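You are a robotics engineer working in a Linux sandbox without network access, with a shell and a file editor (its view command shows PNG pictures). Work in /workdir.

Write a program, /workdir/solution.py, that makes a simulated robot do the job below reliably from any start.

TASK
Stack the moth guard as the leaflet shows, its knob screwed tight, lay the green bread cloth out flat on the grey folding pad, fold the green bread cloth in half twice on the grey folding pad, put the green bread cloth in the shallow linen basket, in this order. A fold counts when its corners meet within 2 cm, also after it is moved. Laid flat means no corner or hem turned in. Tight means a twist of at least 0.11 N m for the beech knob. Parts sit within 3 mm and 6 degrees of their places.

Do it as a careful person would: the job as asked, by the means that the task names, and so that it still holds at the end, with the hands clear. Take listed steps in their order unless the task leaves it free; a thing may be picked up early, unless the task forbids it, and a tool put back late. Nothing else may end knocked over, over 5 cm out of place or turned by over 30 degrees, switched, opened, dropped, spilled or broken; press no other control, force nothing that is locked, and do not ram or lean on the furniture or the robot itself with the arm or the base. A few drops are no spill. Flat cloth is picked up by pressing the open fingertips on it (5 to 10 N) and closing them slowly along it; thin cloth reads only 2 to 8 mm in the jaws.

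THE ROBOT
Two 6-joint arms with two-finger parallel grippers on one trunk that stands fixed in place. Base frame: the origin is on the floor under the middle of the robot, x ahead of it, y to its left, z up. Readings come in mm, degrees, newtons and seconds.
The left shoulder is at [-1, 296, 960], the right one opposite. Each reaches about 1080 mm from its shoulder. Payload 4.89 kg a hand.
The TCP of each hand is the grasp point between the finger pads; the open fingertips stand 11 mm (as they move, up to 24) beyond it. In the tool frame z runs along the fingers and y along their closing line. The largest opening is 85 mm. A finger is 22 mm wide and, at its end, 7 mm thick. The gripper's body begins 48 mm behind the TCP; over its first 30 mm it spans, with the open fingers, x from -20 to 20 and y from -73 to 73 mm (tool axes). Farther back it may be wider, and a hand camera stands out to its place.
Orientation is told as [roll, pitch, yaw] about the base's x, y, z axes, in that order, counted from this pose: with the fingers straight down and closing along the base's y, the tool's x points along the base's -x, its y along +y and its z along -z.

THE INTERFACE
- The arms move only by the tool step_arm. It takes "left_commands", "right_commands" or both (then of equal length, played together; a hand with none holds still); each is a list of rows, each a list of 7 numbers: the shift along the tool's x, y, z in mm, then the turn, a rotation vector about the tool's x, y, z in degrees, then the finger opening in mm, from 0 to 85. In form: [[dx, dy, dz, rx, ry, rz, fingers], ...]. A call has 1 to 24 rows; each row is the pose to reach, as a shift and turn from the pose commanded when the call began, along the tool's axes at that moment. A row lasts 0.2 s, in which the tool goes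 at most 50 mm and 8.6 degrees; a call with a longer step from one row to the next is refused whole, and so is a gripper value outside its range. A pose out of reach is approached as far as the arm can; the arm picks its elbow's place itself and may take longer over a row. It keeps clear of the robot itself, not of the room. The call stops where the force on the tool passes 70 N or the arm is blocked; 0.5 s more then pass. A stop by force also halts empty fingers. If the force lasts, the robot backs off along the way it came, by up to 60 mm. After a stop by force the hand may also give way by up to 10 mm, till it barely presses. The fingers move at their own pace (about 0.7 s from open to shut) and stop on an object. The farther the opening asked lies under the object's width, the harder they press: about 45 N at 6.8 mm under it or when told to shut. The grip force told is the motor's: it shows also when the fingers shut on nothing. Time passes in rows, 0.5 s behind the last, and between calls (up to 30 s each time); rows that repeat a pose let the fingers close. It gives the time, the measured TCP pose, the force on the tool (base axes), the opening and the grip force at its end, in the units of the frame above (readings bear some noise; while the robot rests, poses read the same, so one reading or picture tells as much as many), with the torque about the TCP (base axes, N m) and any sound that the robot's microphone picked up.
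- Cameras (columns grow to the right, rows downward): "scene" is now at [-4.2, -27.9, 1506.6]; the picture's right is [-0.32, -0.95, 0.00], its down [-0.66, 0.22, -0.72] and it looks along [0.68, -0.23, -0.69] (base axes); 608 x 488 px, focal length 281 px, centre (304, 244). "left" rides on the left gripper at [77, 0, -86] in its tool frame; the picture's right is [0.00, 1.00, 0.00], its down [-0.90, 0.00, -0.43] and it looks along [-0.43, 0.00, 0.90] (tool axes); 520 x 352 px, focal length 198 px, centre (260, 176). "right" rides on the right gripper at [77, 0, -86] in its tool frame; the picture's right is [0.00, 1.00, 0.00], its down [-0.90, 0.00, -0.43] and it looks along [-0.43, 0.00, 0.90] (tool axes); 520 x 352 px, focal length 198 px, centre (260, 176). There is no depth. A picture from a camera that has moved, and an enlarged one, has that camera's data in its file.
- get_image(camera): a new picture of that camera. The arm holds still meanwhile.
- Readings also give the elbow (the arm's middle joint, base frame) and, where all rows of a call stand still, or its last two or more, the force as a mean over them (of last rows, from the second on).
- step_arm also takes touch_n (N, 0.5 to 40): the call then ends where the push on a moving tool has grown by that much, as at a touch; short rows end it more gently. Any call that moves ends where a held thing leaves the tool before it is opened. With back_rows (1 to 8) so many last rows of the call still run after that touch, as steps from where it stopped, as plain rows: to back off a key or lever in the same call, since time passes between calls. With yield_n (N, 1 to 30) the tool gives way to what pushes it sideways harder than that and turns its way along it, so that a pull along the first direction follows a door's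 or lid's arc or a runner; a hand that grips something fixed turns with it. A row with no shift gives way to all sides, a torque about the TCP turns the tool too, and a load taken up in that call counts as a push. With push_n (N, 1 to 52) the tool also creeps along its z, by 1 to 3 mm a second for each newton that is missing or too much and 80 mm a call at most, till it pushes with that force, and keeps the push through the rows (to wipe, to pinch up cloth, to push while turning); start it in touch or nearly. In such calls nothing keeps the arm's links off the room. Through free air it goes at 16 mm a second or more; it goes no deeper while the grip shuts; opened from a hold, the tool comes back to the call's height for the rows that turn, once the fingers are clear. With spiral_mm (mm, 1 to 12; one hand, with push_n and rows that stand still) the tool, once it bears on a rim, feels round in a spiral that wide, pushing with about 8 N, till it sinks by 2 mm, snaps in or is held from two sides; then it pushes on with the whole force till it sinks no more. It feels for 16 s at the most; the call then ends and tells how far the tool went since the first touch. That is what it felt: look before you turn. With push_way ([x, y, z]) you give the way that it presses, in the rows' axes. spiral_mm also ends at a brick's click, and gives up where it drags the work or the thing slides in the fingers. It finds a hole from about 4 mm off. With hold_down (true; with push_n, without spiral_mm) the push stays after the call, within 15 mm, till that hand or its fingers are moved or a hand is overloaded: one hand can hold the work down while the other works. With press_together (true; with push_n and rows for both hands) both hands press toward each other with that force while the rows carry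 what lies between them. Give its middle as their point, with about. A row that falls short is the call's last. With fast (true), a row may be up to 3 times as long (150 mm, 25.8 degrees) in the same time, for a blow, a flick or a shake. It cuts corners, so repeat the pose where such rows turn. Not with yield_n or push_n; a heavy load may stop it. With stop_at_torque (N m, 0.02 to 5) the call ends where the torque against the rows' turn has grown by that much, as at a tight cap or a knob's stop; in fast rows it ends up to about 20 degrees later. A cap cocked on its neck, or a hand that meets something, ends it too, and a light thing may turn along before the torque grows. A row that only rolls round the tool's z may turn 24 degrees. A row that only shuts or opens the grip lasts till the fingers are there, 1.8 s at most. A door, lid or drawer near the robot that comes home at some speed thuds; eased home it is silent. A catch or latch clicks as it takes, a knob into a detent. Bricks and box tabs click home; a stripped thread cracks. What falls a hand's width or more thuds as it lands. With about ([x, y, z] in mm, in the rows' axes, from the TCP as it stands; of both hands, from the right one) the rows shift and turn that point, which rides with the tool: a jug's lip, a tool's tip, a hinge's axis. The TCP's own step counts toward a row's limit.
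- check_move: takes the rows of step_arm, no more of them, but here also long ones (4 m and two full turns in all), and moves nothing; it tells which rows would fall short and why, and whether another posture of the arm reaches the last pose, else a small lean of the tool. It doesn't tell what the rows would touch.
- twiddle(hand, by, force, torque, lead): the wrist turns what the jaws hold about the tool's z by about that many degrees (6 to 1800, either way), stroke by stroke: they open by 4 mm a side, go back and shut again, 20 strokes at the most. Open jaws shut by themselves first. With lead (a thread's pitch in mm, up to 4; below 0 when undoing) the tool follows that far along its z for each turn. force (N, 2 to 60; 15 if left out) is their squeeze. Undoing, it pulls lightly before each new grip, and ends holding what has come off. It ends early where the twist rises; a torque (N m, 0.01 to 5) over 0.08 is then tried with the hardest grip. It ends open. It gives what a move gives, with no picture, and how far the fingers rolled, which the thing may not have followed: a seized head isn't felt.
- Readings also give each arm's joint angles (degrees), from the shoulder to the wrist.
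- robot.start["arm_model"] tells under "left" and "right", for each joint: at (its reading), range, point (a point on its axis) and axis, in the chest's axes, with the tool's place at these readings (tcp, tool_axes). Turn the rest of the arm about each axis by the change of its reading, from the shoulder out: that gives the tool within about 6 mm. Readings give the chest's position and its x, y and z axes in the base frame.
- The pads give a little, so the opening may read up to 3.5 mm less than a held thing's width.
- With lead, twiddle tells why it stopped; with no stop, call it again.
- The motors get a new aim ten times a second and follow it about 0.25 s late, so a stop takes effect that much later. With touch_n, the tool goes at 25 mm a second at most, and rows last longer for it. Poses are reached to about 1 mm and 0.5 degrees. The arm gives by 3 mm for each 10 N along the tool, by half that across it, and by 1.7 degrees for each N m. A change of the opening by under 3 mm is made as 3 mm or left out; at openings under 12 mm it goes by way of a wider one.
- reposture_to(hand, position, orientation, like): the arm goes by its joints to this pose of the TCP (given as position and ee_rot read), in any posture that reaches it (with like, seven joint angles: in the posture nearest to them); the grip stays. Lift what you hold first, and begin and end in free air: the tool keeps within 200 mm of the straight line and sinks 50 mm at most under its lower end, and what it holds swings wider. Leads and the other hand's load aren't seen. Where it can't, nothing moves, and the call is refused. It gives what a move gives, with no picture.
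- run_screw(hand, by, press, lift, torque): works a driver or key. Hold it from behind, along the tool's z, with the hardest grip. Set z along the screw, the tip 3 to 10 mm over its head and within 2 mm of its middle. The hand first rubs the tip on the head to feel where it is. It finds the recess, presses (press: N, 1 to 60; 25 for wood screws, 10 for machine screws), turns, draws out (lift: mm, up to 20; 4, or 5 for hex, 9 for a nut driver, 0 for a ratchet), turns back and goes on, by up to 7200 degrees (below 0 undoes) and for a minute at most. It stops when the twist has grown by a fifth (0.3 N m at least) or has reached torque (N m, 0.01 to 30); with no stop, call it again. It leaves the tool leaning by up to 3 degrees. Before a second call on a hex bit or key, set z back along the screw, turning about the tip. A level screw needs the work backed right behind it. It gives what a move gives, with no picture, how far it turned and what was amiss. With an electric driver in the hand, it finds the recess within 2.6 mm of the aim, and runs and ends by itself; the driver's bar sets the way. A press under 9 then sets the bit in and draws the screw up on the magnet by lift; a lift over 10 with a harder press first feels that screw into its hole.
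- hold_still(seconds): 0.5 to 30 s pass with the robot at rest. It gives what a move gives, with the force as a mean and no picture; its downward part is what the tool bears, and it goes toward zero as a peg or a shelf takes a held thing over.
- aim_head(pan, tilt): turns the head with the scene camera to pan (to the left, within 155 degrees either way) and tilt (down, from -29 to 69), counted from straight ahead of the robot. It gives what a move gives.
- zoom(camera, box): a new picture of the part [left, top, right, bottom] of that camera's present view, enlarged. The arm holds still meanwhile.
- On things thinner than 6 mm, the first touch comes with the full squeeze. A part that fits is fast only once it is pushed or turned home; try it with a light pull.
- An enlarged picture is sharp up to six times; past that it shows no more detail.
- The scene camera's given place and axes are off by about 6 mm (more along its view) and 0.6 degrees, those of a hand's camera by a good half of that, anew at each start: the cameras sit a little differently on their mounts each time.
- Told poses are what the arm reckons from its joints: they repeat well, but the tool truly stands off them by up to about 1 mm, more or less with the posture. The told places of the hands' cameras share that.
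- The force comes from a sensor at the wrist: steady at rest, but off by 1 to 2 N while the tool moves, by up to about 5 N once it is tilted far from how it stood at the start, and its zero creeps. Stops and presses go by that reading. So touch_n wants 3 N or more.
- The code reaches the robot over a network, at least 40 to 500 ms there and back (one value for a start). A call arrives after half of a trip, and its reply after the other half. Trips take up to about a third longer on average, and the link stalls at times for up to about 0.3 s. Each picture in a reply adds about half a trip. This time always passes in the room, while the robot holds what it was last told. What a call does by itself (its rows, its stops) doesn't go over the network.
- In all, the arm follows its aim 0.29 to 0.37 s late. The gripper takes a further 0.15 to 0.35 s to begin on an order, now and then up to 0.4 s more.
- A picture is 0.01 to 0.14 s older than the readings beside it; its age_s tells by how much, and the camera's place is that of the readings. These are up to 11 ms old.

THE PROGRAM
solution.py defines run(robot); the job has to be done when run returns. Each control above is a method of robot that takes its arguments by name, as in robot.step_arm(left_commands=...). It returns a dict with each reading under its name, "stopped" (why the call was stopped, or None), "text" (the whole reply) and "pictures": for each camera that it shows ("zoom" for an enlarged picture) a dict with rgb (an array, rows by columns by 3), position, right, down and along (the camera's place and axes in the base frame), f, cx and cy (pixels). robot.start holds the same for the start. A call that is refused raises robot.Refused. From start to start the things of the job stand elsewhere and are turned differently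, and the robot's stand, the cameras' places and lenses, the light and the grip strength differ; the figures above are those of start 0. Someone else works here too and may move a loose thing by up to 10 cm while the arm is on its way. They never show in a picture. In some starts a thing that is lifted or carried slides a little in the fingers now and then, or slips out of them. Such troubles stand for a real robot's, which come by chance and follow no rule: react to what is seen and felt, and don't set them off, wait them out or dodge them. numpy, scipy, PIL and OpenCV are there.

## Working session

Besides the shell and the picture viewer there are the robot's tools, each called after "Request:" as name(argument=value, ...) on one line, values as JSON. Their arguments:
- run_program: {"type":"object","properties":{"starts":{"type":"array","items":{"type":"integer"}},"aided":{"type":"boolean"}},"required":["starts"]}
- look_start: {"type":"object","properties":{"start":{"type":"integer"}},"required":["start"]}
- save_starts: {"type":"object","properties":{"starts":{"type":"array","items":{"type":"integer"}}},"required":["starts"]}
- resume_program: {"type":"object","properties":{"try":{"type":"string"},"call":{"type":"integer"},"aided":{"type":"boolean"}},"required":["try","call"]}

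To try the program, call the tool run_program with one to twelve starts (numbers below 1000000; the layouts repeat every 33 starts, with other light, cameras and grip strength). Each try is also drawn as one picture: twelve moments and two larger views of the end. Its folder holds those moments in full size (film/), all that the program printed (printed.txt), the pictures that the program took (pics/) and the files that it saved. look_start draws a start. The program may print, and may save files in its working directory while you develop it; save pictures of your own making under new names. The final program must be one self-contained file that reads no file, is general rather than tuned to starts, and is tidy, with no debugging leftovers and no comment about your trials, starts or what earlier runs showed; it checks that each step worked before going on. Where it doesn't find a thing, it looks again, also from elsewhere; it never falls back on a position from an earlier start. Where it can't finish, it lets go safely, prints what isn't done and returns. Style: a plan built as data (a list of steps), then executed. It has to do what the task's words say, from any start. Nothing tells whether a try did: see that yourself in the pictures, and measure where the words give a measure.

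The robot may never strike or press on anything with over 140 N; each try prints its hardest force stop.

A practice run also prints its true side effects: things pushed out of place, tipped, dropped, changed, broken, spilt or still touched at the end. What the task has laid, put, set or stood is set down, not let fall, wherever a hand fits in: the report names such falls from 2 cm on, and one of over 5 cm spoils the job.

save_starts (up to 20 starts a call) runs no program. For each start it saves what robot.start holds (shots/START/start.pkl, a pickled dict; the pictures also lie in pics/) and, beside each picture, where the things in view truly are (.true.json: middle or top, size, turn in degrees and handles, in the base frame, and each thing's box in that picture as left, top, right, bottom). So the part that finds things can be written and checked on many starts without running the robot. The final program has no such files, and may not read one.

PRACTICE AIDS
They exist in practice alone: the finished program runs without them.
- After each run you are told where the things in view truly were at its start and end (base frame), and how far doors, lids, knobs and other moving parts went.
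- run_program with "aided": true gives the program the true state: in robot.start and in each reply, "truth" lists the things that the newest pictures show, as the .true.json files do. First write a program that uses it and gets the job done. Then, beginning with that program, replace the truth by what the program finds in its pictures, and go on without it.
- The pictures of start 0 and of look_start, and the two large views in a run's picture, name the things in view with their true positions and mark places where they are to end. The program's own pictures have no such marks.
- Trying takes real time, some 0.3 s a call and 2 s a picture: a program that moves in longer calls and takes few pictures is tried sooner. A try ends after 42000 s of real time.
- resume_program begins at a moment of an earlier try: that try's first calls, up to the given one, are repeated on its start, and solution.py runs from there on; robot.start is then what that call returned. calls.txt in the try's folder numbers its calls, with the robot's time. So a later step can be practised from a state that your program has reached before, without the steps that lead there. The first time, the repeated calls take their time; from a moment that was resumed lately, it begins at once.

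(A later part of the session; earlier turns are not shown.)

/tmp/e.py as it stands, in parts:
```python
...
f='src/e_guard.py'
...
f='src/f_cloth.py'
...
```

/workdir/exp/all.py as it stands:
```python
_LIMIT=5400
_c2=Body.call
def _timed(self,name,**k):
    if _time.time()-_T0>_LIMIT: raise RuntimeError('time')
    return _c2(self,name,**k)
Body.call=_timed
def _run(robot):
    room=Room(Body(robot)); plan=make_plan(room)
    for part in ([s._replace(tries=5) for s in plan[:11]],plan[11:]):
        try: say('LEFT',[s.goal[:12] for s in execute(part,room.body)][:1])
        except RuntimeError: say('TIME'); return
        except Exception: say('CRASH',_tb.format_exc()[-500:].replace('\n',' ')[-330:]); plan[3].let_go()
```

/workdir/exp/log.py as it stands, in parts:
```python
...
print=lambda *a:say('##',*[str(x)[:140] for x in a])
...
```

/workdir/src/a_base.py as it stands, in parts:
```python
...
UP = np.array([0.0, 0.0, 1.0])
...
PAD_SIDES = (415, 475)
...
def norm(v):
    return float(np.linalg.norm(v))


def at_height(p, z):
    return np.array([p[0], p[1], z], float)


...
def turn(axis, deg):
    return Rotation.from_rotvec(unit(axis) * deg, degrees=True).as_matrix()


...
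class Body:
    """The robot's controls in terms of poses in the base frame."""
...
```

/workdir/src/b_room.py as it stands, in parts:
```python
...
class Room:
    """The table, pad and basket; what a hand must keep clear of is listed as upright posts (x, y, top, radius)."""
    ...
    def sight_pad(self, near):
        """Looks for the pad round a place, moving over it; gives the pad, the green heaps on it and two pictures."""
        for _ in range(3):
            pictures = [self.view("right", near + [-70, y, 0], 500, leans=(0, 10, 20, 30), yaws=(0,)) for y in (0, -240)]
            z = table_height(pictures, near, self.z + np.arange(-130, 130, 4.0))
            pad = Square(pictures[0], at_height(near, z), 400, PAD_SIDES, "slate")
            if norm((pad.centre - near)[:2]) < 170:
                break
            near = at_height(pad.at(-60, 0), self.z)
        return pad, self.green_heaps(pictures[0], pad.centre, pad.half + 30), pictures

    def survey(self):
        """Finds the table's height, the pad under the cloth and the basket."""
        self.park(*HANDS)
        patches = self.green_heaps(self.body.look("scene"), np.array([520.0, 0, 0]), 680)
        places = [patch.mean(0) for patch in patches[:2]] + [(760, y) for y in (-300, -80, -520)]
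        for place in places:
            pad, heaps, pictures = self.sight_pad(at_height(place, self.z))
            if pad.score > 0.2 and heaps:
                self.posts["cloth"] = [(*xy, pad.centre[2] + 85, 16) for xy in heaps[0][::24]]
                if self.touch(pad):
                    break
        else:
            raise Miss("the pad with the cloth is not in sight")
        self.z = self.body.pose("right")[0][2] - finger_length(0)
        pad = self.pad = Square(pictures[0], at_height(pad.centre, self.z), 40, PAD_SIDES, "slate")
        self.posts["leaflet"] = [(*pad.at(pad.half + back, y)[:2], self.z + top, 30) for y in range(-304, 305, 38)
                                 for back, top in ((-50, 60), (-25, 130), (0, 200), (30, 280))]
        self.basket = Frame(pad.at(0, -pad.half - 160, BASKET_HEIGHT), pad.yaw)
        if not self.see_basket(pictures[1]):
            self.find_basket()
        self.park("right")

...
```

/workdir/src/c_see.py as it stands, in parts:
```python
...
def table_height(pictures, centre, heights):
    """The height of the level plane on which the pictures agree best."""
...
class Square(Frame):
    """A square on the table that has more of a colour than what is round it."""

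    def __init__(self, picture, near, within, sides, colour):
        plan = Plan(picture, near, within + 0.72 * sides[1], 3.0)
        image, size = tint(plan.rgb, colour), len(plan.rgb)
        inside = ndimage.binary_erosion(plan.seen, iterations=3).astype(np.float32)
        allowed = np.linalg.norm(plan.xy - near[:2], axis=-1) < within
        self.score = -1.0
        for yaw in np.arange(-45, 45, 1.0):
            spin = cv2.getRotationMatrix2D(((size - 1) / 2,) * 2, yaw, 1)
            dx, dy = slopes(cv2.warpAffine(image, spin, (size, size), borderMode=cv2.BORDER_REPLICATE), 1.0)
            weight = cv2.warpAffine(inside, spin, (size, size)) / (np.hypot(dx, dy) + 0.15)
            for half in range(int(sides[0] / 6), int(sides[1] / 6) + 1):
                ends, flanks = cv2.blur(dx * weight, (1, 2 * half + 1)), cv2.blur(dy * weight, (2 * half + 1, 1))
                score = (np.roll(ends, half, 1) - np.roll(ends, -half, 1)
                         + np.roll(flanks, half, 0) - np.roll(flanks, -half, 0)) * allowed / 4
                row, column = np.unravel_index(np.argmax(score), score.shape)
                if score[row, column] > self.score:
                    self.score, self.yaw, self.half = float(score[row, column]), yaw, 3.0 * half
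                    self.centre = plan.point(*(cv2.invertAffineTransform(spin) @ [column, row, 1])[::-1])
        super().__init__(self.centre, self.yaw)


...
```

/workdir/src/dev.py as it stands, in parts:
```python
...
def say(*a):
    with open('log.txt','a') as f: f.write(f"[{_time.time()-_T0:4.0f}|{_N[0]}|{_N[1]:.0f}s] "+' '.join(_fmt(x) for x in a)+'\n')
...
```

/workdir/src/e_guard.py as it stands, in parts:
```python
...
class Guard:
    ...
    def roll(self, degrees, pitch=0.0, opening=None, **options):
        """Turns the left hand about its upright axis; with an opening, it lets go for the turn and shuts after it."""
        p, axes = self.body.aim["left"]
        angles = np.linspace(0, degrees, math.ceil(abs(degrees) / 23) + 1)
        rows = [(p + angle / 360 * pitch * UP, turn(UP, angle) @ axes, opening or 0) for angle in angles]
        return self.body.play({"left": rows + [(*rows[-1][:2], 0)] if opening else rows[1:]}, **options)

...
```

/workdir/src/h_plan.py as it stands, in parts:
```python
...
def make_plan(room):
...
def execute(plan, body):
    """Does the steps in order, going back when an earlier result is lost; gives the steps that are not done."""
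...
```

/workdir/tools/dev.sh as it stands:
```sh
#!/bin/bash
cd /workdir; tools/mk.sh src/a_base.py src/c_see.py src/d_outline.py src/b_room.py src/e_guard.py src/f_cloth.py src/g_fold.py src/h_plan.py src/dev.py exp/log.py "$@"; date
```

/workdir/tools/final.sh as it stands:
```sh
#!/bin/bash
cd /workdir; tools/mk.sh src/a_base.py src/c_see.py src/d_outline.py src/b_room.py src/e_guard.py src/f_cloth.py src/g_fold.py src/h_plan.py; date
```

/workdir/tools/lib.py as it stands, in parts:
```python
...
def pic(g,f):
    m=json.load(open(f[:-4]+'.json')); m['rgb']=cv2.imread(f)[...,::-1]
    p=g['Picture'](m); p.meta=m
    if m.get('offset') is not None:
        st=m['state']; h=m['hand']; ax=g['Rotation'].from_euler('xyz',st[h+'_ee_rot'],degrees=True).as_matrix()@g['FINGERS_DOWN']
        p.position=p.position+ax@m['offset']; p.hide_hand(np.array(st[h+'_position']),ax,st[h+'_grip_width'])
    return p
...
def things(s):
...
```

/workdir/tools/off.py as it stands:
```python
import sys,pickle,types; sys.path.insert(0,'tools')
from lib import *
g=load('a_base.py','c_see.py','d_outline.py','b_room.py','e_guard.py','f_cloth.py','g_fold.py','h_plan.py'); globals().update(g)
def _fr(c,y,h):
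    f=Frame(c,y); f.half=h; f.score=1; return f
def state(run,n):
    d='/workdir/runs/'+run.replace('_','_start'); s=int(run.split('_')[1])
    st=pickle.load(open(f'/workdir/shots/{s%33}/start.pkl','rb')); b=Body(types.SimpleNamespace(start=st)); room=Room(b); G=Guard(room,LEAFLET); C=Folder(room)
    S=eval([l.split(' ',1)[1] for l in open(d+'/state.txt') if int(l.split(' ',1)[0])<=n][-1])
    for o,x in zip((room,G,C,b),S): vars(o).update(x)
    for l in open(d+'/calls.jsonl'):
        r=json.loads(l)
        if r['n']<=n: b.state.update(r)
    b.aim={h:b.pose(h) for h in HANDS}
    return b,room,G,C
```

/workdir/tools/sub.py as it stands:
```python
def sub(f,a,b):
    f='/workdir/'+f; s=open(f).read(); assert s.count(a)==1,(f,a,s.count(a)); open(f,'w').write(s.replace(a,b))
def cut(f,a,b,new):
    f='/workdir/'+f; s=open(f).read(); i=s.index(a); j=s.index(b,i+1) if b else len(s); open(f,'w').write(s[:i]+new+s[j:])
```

View /workdir/view/a.png

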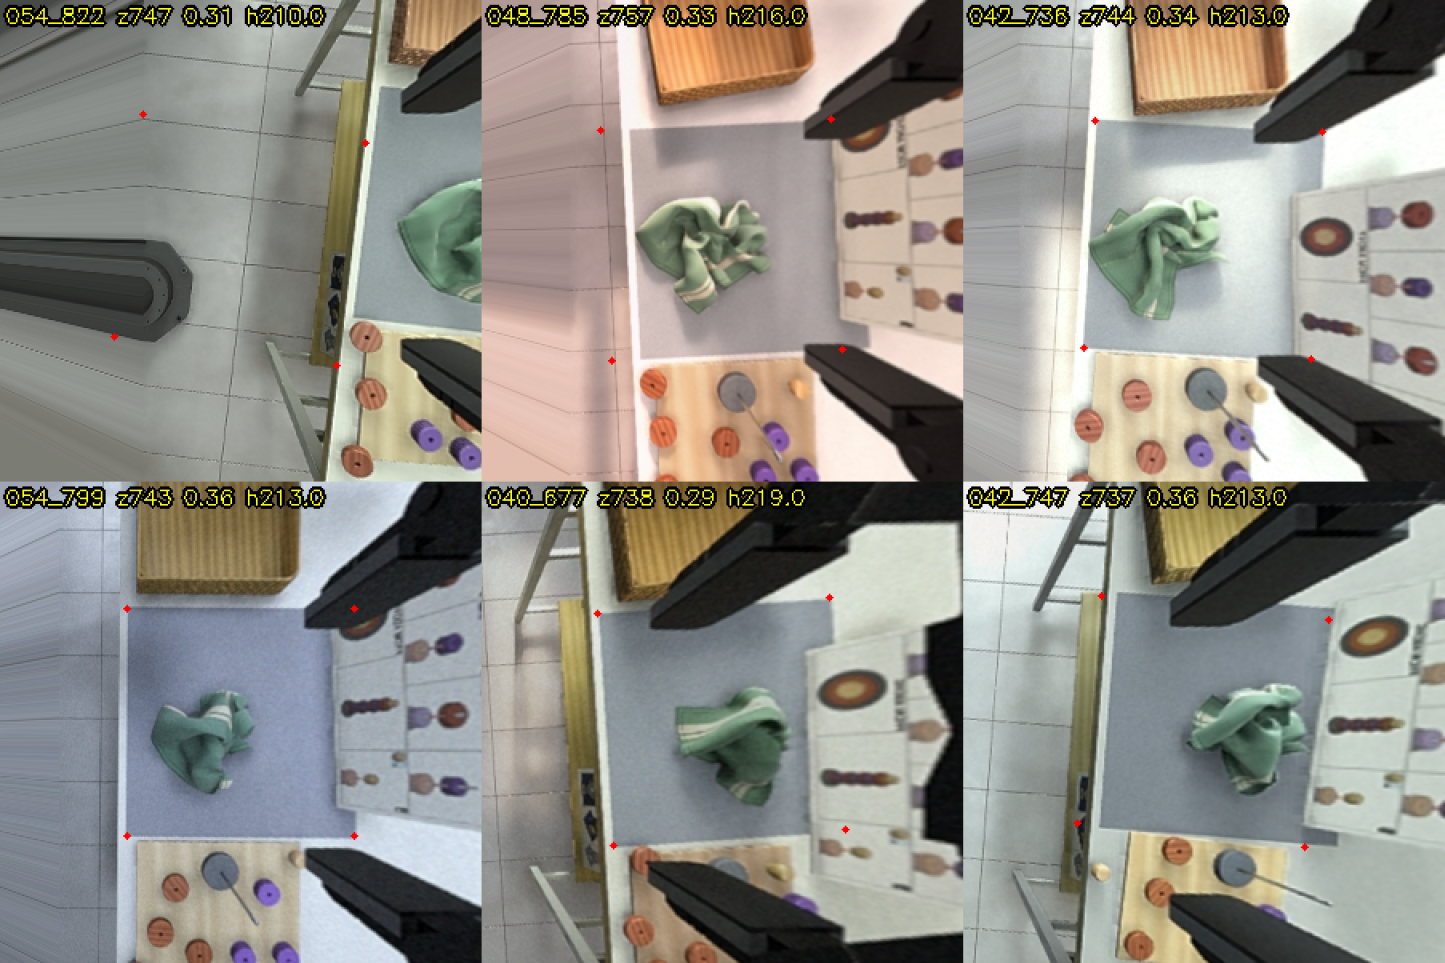

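```bash
cd /workdir && python3 - <<'E'
import sys; sys.path.insert(0,'tools')
from sub import *
sub('src/c_see.py','''    """A square on the table that has more of a colour than what is round it."""

    def __init__(self, picture, near, within, sides, colour):''','''    """A square on the table that has more of a colour than what is round it. Its far side may count less."""

    def __init__(self, picture, near, within, sides, colour, far=1.0):''')
sub('src/c_see.py','''score = (np.roll(ends, half, 1) - np.roll(ends, -half, 1)
                         + np.roll(flanks, half, 0) - np.roll(flanks, -half, 0)) * allowed / 4''','''score = (np.roll(ends, half, 1) - far * np.roll(ends, -half, 1)
                         + np.roll(flanks, half, 0) - np.roll(flanks, -half, 0)) * allowed / (3 + far)''')
E
cat > tools/padtest.py <<'E'
import sys; sys.path.insert(0,'tools')
from off import *
from multiprocessing import Pool
cv2.setNumThreads(1)
def one(a):
    d,f1,f2=a; s=int(d.split('start')[1])
    P=[pic(g,d+'/'+f) for f in(f1,f2)]
    near=np.array(P[0].meta['state']['right_position'])+[50,0,-414]
    T=things(s); b1=[t for p in P for t in p.meta['truth'] or [] if t['name']=='moth guard board']
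    if not b1 or 'grey folding pad' not in T or 'moth guard board' not in T: return None
    b0=T['moth guard board'][0]; b1=b1[0]
    true=np.array(b1['centre'])+turn(UP,b1['yaw']-b0['yaw']+1e-9)@(np.array(T['grey folding pad'][0]['top'])-b0['centre'])
    z=table_height(P,near,near[2]+np.arange(-130,130,4.0))
    o=[]
    for far in (1,0.2):
        pad=Square(P[0],at_height(near,z),400,PAD_SIDES,'slate',far); o+=[round(norm((pad.centre-true)[:2])),round(pad.score,2)]
    return (d[5:],f1[:4],round(norm((true-near)[:2])),round(z-true[2]),pad.half,*o)
A=[]
for d in sorted(glob.glob('runs/0[45]*')):
    fs=sorted(os.path.basename(f) for f in glob.glob(d+'/p0[12]?_r.png'))
    fs=[f for f in fs if 15<int(f[1:4])<24]
    if fs[:2]==['p016_r.png','p018_r.png']: A.append((d,*fs[:2]))
    if fs[2:4]==['p020_r.png','p022_r.png']: A.append((d,*fs[2:4]))
with Pool(2) as p: R=[r for r in p.map(one,A) if r]
print(len(R),'dz',np.percentile([r[3] for r in R],[0,10,50,90,100]),'half',np.percentile([r[4] for r in R],[0,10,50,100]),'err',np.percentile([r[7] for r in R],[50,90])); R.sort(key=lambda r:r[-1])
for i,r in enumerate(R):
    if i<5 or r[5]>20 or r[7]>20 or r[2]>170: print(*r)
E
timeout 570 python3 tools/padtest.py
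```

```text
Traceback (most recent call last):
  File "/workdir/tools/padtest.py", line 25, in <module>
    print(len(R),'dz',np.percentile([r[3] for r in R],[0,10,50,90,100]),'half',np.percentile([r[4] for r in R],[0,10,50,100]),'err',np.percentile([r[7] for r in R],[50,90])); R.sort(key=lambda r:r[-1])
                      ~~~~~~~~~~~~~^^^^^^^^^^^^^^^^^^^^^^^^^^^^^^^^^^^^
IndexError: index -1 is out of bounds for axis 0 with size 0
```

```bash
cd /workdir && sed -i 's/moth guard board/moth guard foot/g' tools/padtest.py && timeout 570 python3 tools/padtest.py 2>&1 | tail -30
```

```text
34 dz [ 0.   7.  11.  17.7 22. ] half [210.  210.9 213.  219. ] err [5.  9.7]
054_start822 p016 367 4 216.0 461 0.31 6 0.32
040_start677 p016 359 0 219.0 3 0.29 3 0.37
042_start736 p016 100 9 213.0 8 0.34 8 0.39
048_start785 p016 85 9 216.0 56 0.33 6 0.4
040_start672 p016 94 10 216.0 3 0.38 4 0.42
054_start818 p016 339 11 213.0 12 0.34 12 0.42
```

```bash
cd /workdir && python3 - <<'E'
import sys; sys.path.insert(0,'tools')
from sub import *
sub('src/b_room.py','400, PAD_SIDES, "slate")','400, PAD_SIDES, "slate", far=0.2)')
sub('src/b_room.py','40, PAD_SIDES, "slate")','40, PAD_SIDES, "slate", far=0.2)')
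sub('src/b_room.py','pad.score > 0.2 and','pad.score > 0.24 and')
E
cat > exp/guard.py <<'E'
_LIMIT=2400
def _run(robot):
    room=Room(Body(robot)); plan=make_plan(room)
    try: say('LEFT',[s.goal[:12] for s in execute(plan[:11],room.body)][:1])
    except RuntimeError: say('TIME')
E
sed -n 60,97p exp/log.py; tools/dev.sh exp/guard.py
```

```text
def sheet_length(*a):
    r=_sc(*a); say('cover %.0f'%(r or 0)); return r
def _mf(s,r,q,n):
    say('FOLD',n,'est %.0f'%r,*_q(q))
    c=T3(s); d=np.linalg.norm(c[:,None]-c,axis=-1)[np.triu_indices(4,1)]
    say('   true',np.sort(d)[:2].round() if n==2 else round(d.max()),(c-c.mean(0)*(n==4))[:,:2].round())
_wrapm(Folder,'misfit',_mf)
_wrapm(Cloth,'swivel',lambda s,r,m,a,*_:say('swivel',round(a)))
_wrapm(Spreader,'take_hem',lambda s,r,o:say('hem',r))
_wrapm(Cloth,'clamp',lambda s,r,a,*_:say('.clamp',[s.body.width(h) for h in a]))
_nc=near_corner
def near_corner(p,guess,yaw,side):
    r=_nc(p,guess,yaw,side); C=_G['C']
    if truth(C.body,'green bread cloth'):
        d=T3(C)[:,:2]-C.edge.local(r); say('.corner',side,(C.edge.local(r)-C.edge.local(guess)).round(),d[(np.linalg.norm(d,axis=1)<40)&(T3(C)[:,2]<30)].round())
    return r
_run=run
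def run(robot):
    try: _run(robot)
    except Exception: say('CRASH',_tb.format_exc()[-700:])
def _ser(v):
    if isinstance(v,np.ndarray): return f"np.array({v.tolist()})"
    if isinstance(v,Kind): return {FOOT:'FOOT',RING:'RING',CAPSULE:'CAPSULE',KNOB:'KNOB'}[v]
    if isinstance(v,Part): return "Part(%s)"%','.join(map(_ser,v))
    if isinstance(v,Frame): return f"_fr({_ser(v.centre)},{float(v.yaw)},{getattr(v,'half',0)})"
    if isinstance(v,dict): return "{%s}"%','.join(f"{k!r}:{_ser(x)}" for k,x in v.items() if k not in('room','body'))
    if isinstance(v,(list,tuple)): return "[%s]"%','.join(map(_ser,v))
    return repr(v.item() if isinstance(v,np.generic) else v)
def _fr(c,y,h):
    f=Frame(c,y); f.half=h; f.score=1; return f
_wrapm(Guard,'__init__',lambda s,r,*a:_G.update(G=s)); _wrapm(Cloth,'__init__',lambda s,r,*a:_G.update(C=s))
_c1=Body.call
def _dump(self,name,**k):
    if 'C' in _G:
        s=_ser([vars(_G['room']),vars(_G['G']),vars(_G['C']),dict(camera_offset=self.camera_offset,opening=self.opening)])
        if s!=_G.get('last'): _G['last']=s; open('state.txt','a').write(f"{_N[0]} {s}\n")
    return _c1(self,name,**k)
Body.call=_dump
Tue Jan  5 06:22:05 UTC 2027
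```

Request:
run_program(starts=[818,803,822], aided=true)

```text
start 818: the program ran to its end; ended at 573 s after 239 calls; force stops 0; side effects: none; picture: runs/055_start818/film.png
truly, at the start (base frame, mm): moth guard foot middle [757.0, -59.0, 832.0], turned -93.0 degrees; cedar ring middle [628.0, 124.0, 764.0], turned -34.0 degrees; lavender capsule middle [804.0, 93.0, 768.0], turned -93.0 degrees; cedar ring middle [621.0, 15.0, 764.0], turned 71.0 degrees; lavender capsule middle [880.0, 90.0, 768.0], turned -93.0 degrees; cedar ring middle [737.0, 35.0, 764.0], turned -83.0 degrees; lavender capsule middle [827.0, 22.0, 768.0], turned -48.0 degrees; cedar ring middle [603.0, -73.0, 763.0], turned 25.0 degrees; beech knob middle [868.0, -69.0, 770.0], turned -93.0 degrees; green bread cloth middle [707.0, -333.0, 770.0], its own corners [[829.0, -297.0, 751.0], [751.0, -393.0, 749.0], [616.0, -321.0, 749.0], [690.0, -194.0, 749.0]], 27% lying open; grey folding pad top [789.0, -341.0, 748.0], turned -93.0 degrees; basket top [726.0, -747.0, 753.0], turned -99.0 degrees; moth guard board middle [760.0, 11.0, 753.0], turned -93.0 degrees; shallow linen basket middle [726.0, -747.0, 771.0], turned -99.0 degrees
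truly, at the end (base frame, mm): moth guard foot middle [757.0, -58.0, 832.0], turned -92.0 degrees; cedar ring middle [756.0, -58.0, 888.0], turned -56.0 degrees; lavender capsule middle [757.0, -58.0, 798.0], turned -93.0 degrees; cedar ring middle [757.0, -58.0, 852.0], turned 69.0 degrees; lavender capsule middle [757.0, -58.0, 870.0], turned -102.0 degrees; cedar ring middle [756.0, -58.0, 780.0], turned -73.0 degrees; lavender capsule middle [758.0, -58.0, 834.0], turned -50.0 degrees; cedar ring middle [757.0, -57.0, 816.0], turned 34.0 degrees; beech knob middle [757.0, -58.0, 908.0], turned -54.0 degrees; green bread cloth middle [707.0, -333.0, 770.0], its own corners [[829.0, -297.0, 751.0], [751.0, -393.0, 749.0], [616.0, -321.0, 749.0], [690.0, -194.0, 749.0]], 27% lying open; basket top [726.0, -747.0, 753.0], turned -99.0 degrees

start 803: the program ran to its end; ended at 642 s after 275 calls; force stops 0; side effects: none; picture: runs/055_start803/film.png
truly, at the start (base frame, mm): moth guard foot middle [804.0, -21.0, 827.0], turned -86.0 degrees; cedar ring middle [652.0, 157.0, 755.0], turned 162.0 degrees; lavender capsule middle [834.0, 128.0, 761.0], turned -86.0 degrees; cedar ring middle [648.0, 53.0, 756.0], turned 2.0 degrees; lavender capsule middle [760.0, 56.0, 761.0], turned 78.0 degrees; cedar ring middle [939.0, 48.0, 757.0], turned -117.0 degrees; lavender capsule middle [858.0, 66.0, 761.0], turned -34.0 degrees; cedar ring middle [666.0, -44.0, 757.0], turned -56.0 degrees; beech knob middle [968.0, -34.0, 756.0], turned -100.0 degrees; green bread cloth middle [820.0, -290.0, 761.0], its own corners [[949.0, -280.0, 743.0], [878.0, -359.0, 742.0], [701.0, -314.0, 742.0], [809.0, -113.0, 774.0]], 36% lying open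; basket top [782.0, -666.0, 746.0], turned -89.0 degrees; moth guard board middle [800.0, 45.0, 745.0], turned -86.0 degrees; shallow linen basket middle [782.0, -666.0, 764.0], turned -89.0 degrees
truly, at the end (base frame, mm): moth guard foot middle [804.0, -19.0, 827.0], turned -86.0 degrees; cedar ring middle [803.0, -19.0, 811.0], turned 123.0 degrees; lavender capsule middle [803.0, -18.0, 830.0], turned -101.0 degrees; cedar ring middle [804.0, -19.0, 774.0], turned 76.0 degrees; lavender capsule middle [803.0, -19.0, 792.0], turned 74.0 degrees; cedar ring middle [803.0, -20.0, 886.0], turned -107.0 degrees; lavender capsule middle [803.0, -19.0, 867.0], turned -48.0 degrees; cedar ring middle [804.0, -19.0, 849.0], turned -17.0 degrees; beech knob middle [804.0, -19.0, 906.0], turned -27.0 degrees; green bread cloth middle [820.0, -290.0, 761.0], its own corners [[949.0, -280.0, 743.0], [878.0, -359.0, 742.0], [701.0, -314.0, 742.0], [809.0, -113.0, 774.0]], 36% lying open; grey folding pad top [853.0, -299.0, 741.0], turned -87.0 degrees; basket top [782.0, -666.0, 746.0], turned -89.0 degrees

start 822: the program ran to its end; ended at 520 s after 249 calls; force stops 0; side effects: none; picture: runs/055_start822/film.png
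truly, at the start (base frame, mm): moth guard foot middle [775.0, -22.0, 830.0], turned -86.0 degrees; cedar ring middle [609.0, 154.0, 757.0], turned 93.0 degrees; lavender capsule middle [803.0, 134.0, 763.0], turned -86.0 degrees; cedar ring middle [634.0, 30.0, 759.0], turned 72.0 degrees; lavender capsule middle [731.0, 102.0, 763.0], turned 112.0 degrees; cedar ring middle [809.0, 68.0, 759.0], turned -101.0 degrees; lavender capsule middle [917.0, 40.0, 763.0], turned -14.0 degrees; cedar ring middle [625.0, -73.0, 758.0], turned -65.0 degrees; beech knob middle [846.0, -29.0, 765.0], turned -122.0 degrees; green bread cloth middle [843.0, -274.0, 764.0], its own corners [[965.0, -253.0, 746.0], [904.0, -337.0, 744.0], [721.0, -299.0, 744.0], [861.0, -133.0, 744.0]], 32% lying open; grey folding pad top [853.0, -297.0, 743.0], turned -83.0 degrees; basket top [811.0, -690.0, 749.0], turned -83.0 degrees; moth guard board middle [770.0, 47.0, 748.0], turned -86.0 degrees
truly, at the end (base frame, mm): moth guard foot middle [777.0, -24.0, 830.0], turned -87.0 degrees; cedar ring middle [777.0, -24.0, 814.0], turned 92.0 degrees; lavender capsule middle [777.0, -24.0, 833.0], turned -87.0 degrees; cedar ring middle [777.0, -23.0, 890.0], turned 53.0 degrees; lavender capsule middle [777.0, -25.0, 795.0], turned 111.0 degrees; cedar ring middle [777.0, -24.0, 776.0], turned -115.0 degrees; lavender capsule middle [776.0, -24.0, 871.0], turned 0.0 degrees; cedar ring middle [777.0, -24.0, 852.0], turned -29.0 degrees; beech knob middle [777.0, -24.0, 911.0], turned -48.0 degrees; green bread cloth middle [843.0, -274.0, 764.0], its own corners [[965.0, -253.0, 746.0], [904.0, -337.0, 744.0], [721.0, -299.0, 744.0], [861.0, -133.0, 744.0]], 32% lying open; grey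 folding pad top [853.0, -297.0, 743.0], turned -83.0 degrees; basket top [811.0, -690.0, 749.0], turned -83.0 degrees
```

```bash
cd /workdir; grep -E "##|CRASH|LEFT|TIME|tighten|shift|\.knob" runs/055_*/log.txt | cut -c14-170; tools/final.sh; cat tools/mk.sh tools/cl.py tools/foldstat.py
```

```text
t803/log.txt:[  79|33|68s] shift ring 3.31
t803/log.txt:[ 226|78|172s] shift knob -2.00 72
t803/log.txt:[ 255|88|199s] shift knob -138.00 72
t803/log.txt:[ 293|101|230s] shift ring -50.40
t803/log.txt:[ 519|145|321s] shift ring 24.36
t803/log.txt:[ 692|188|408s] shift ring -175.85
t803/log.txt:[ 807|223|477s] shift knob
t803/log.txt:[1442|268|623s] tighten True 0.23 0.01
t803/log.txt:[1485|275|642s] .knob -12.00 [0,0,79]
t803/log.txt:[1485|275|642s] LEFT []
t818/log.txt:[ 245|73|161s] shift knob
t818/log.txt:[ 295|87|196s] shift ring 16.65
t818/log.txt:[ 454|130|292s] shift ring -7.52
t818/log.txt:[ 627|173|385s] shift ring -46.61
t818/log.txt:[1224|232|553s] tighten True 0.24 0.01
t818/log.txt:[1270|239|572s] .knob -11.00 [0,0,76]
t818/log.txt:[1270|239|572s] LEFT []
t822/log.txt:[ 212|72|136s] shift knob
t822/log.txt:[ 250|85|166s] shift ring -36.63
t822/log.txt:[ 413|136|257s] shift ring 38.56
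t822/log.txt:[ 504|161|306s] ## Could not stack part 6, a lavender capsule: stopped in row 13 (left hand): the held thing left the tool; the commanded pose i
t822/log.txt:[1177|242|502s] tighten True 0.21 0.00
t822/log.txt:[1214|249|520s] .knob -12.00 [0,0,81]
t822/log.txt:[1214|249|520s] LEFT []
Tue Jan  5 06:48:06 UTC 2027
#!/bin/bash
# usage: mk.sh file...   (concatenates into solution.py)
cd /workdir; cat "$@" > solution.py; python3 -m py_compile solution.py
import sys,glob,re
# compact cloth log of a run
for d in sorted(glob.glob(f'runs/{sys.argv[1]}*')):
    o=[]; L=open(d+'/log.txt').read().split('\n')
    for i,l in enumerate(L):
        m=re.match(r'\[ *\d+\|(\d+)\|\d+s\] *(.*)',l)
        if not m: continue
        n,t=m[1],m[2].split()
        if t[0]=='str': o.append('s'+'/'.join([t[1]]+[x.split('/')[1] for x in t[2:]]))
        elif t[0]=='cover' and float(t[1])<=.3: o[-1]+='x'
        elif t[0]=='hem' and t[1]=='True': o.append('H')
        elif t[0]=='smooth': o.append('w')
        elif t[0]=='open' and len(t)>1 and not t[1].startswith(('0.1','0.2','0.3')): o.append(f'o@{n}')
        elif t[0]=='FLAT' and not o[-1:]==['F']: o.append('F')
        elif t[0]=='FOLD':
            tr=L[i+1].split('true')[1].split()[0] if 'true' in L[i+1] else ''
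            k=f'{t[1]}:{t[3]}={tr}'
            if not o or not o[-1].startswith(k[:2]) or float(t[3])>19: o.append(k+f'@{n}')
        elif t[0]=='##' and o: o.append('#')
    print(d.split('start')[1],' '.join(o))
import sys,re; sys.path.insert(0,'tools')
from lib import *
g=load('a_base.py'); globals().update(g)
# per fold: lean, overhang in jaws, top minus bottom (x,y) per side
np.set_printoptions(linewidth=200)
f=lambda v:','.join(f'{x:.0f}' for x in np.atleast_1d(v))
out={1:[],2:[]}
for d in sorted(sum((glob.glob(f'runs/{a}_*') for a in sys.argv[1:]),[])):
    l=open(d+'/state.txt').readlines()[-1]; m=re.search(r"'edge':_fr\(np.array\((\[.*?\])\),([-\d.e]+)",l)
    if not m: continue
    E=Frame(np.array(eval(m[1])),float(m[2])); lean=eval(re.search(r"'lean':(\{.*?\})",l)[1])
    R={r['n']:r for r in map(json.loads,open(d+'/calls.jsonl'))}
    def C(n):
        c=np.array([t for t in R[n]['truth'] if 'own_corners' in t][0]['own_corners']); return np.c_[E.local(c),c[:,2]-E.centre[2]]
    def H(n,h):
        ax=Rotation.from_euler('xyz',R[n][h+'_ee_rot'],degrees=True).as_matrix()@FINGERS_DOWN; p=np.array(R[n][h+'_position'])+24*ax[:,2]; return np.r_[E.local(p),p[2]-E.centre[2]]
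    n0=None
    for l in open(d+'/log.txt'):
        if '.clamp' in l: n0=int(l.split('|')[1]) if ',' in l else None
        if 'FOLD' in l and n0 and 15<int(l.split('|')[1])-n0<20:
            n=int(l.split('|')[1]); k=int(l.split('FOLD')[1].split()[0])//2; a,b,c,e=C(n0-2),C(n0+2),C(n-6),C(n)
            top=np.argsort(a[:,0])[:2]; bot=np.argsort(a[:,0])[2:]; s=f'{d[-3:]}:{n} '
            ov=lambda i,h:norm((b[i]-H(n0+2,h))[[0,2]])
            if k==1:
                top=top[np.argsort(-a[top,1])]; bot=bot[np.argsort(-a[bot,1])]
                for i,j,h in zip(top,bot,HANDS): s+=f'| {h[0]} l{lean[h]} o{-a[i,0]:.0f}>{ov(i,h):.0f} in{abs(b[i,1]-H(n0+2,h)[1]):.0f} hb{H(n-6,h)[0]-c[j,0]:.0f} ht{H(n-6,h)[0]-e[i,0]:.0f} E {f((e[i]-e[j])[:2])} '
            else:
                top=top[np.argsort(e[top,2])]; bot=bot[np.argsort(a[bot,2])]; h='right'
                s+=f'l{lean[h]} o{f(-a[top,0])}>{f([ov(i,h) for i in top])} trail {f((a[bot[1]]-a[bot[0]])[:2])}>{f((e[bot[1]]-e[bot[0]])[:2])} top {f((e[top[1]]-e[top[0]])[:2])} hb{f(H(n-6,h)[0]-c[bot,0])} ht{H(n-6,h)[0]-e[top,0].mean():.0f} E {f((e[top].mean(0)-e[bot].mean(0))[:2])} max {np.linalg.norm(e[:,None]-e,axis=-1).max():.0f}'
            out[k].append(s); n0=None
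for k in out: print('\n'.join(out[k])); print()
```

```bash
cd /workdir && tools/dev.sh exp/all.py
```

```text
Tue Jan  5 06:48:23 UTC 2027
```

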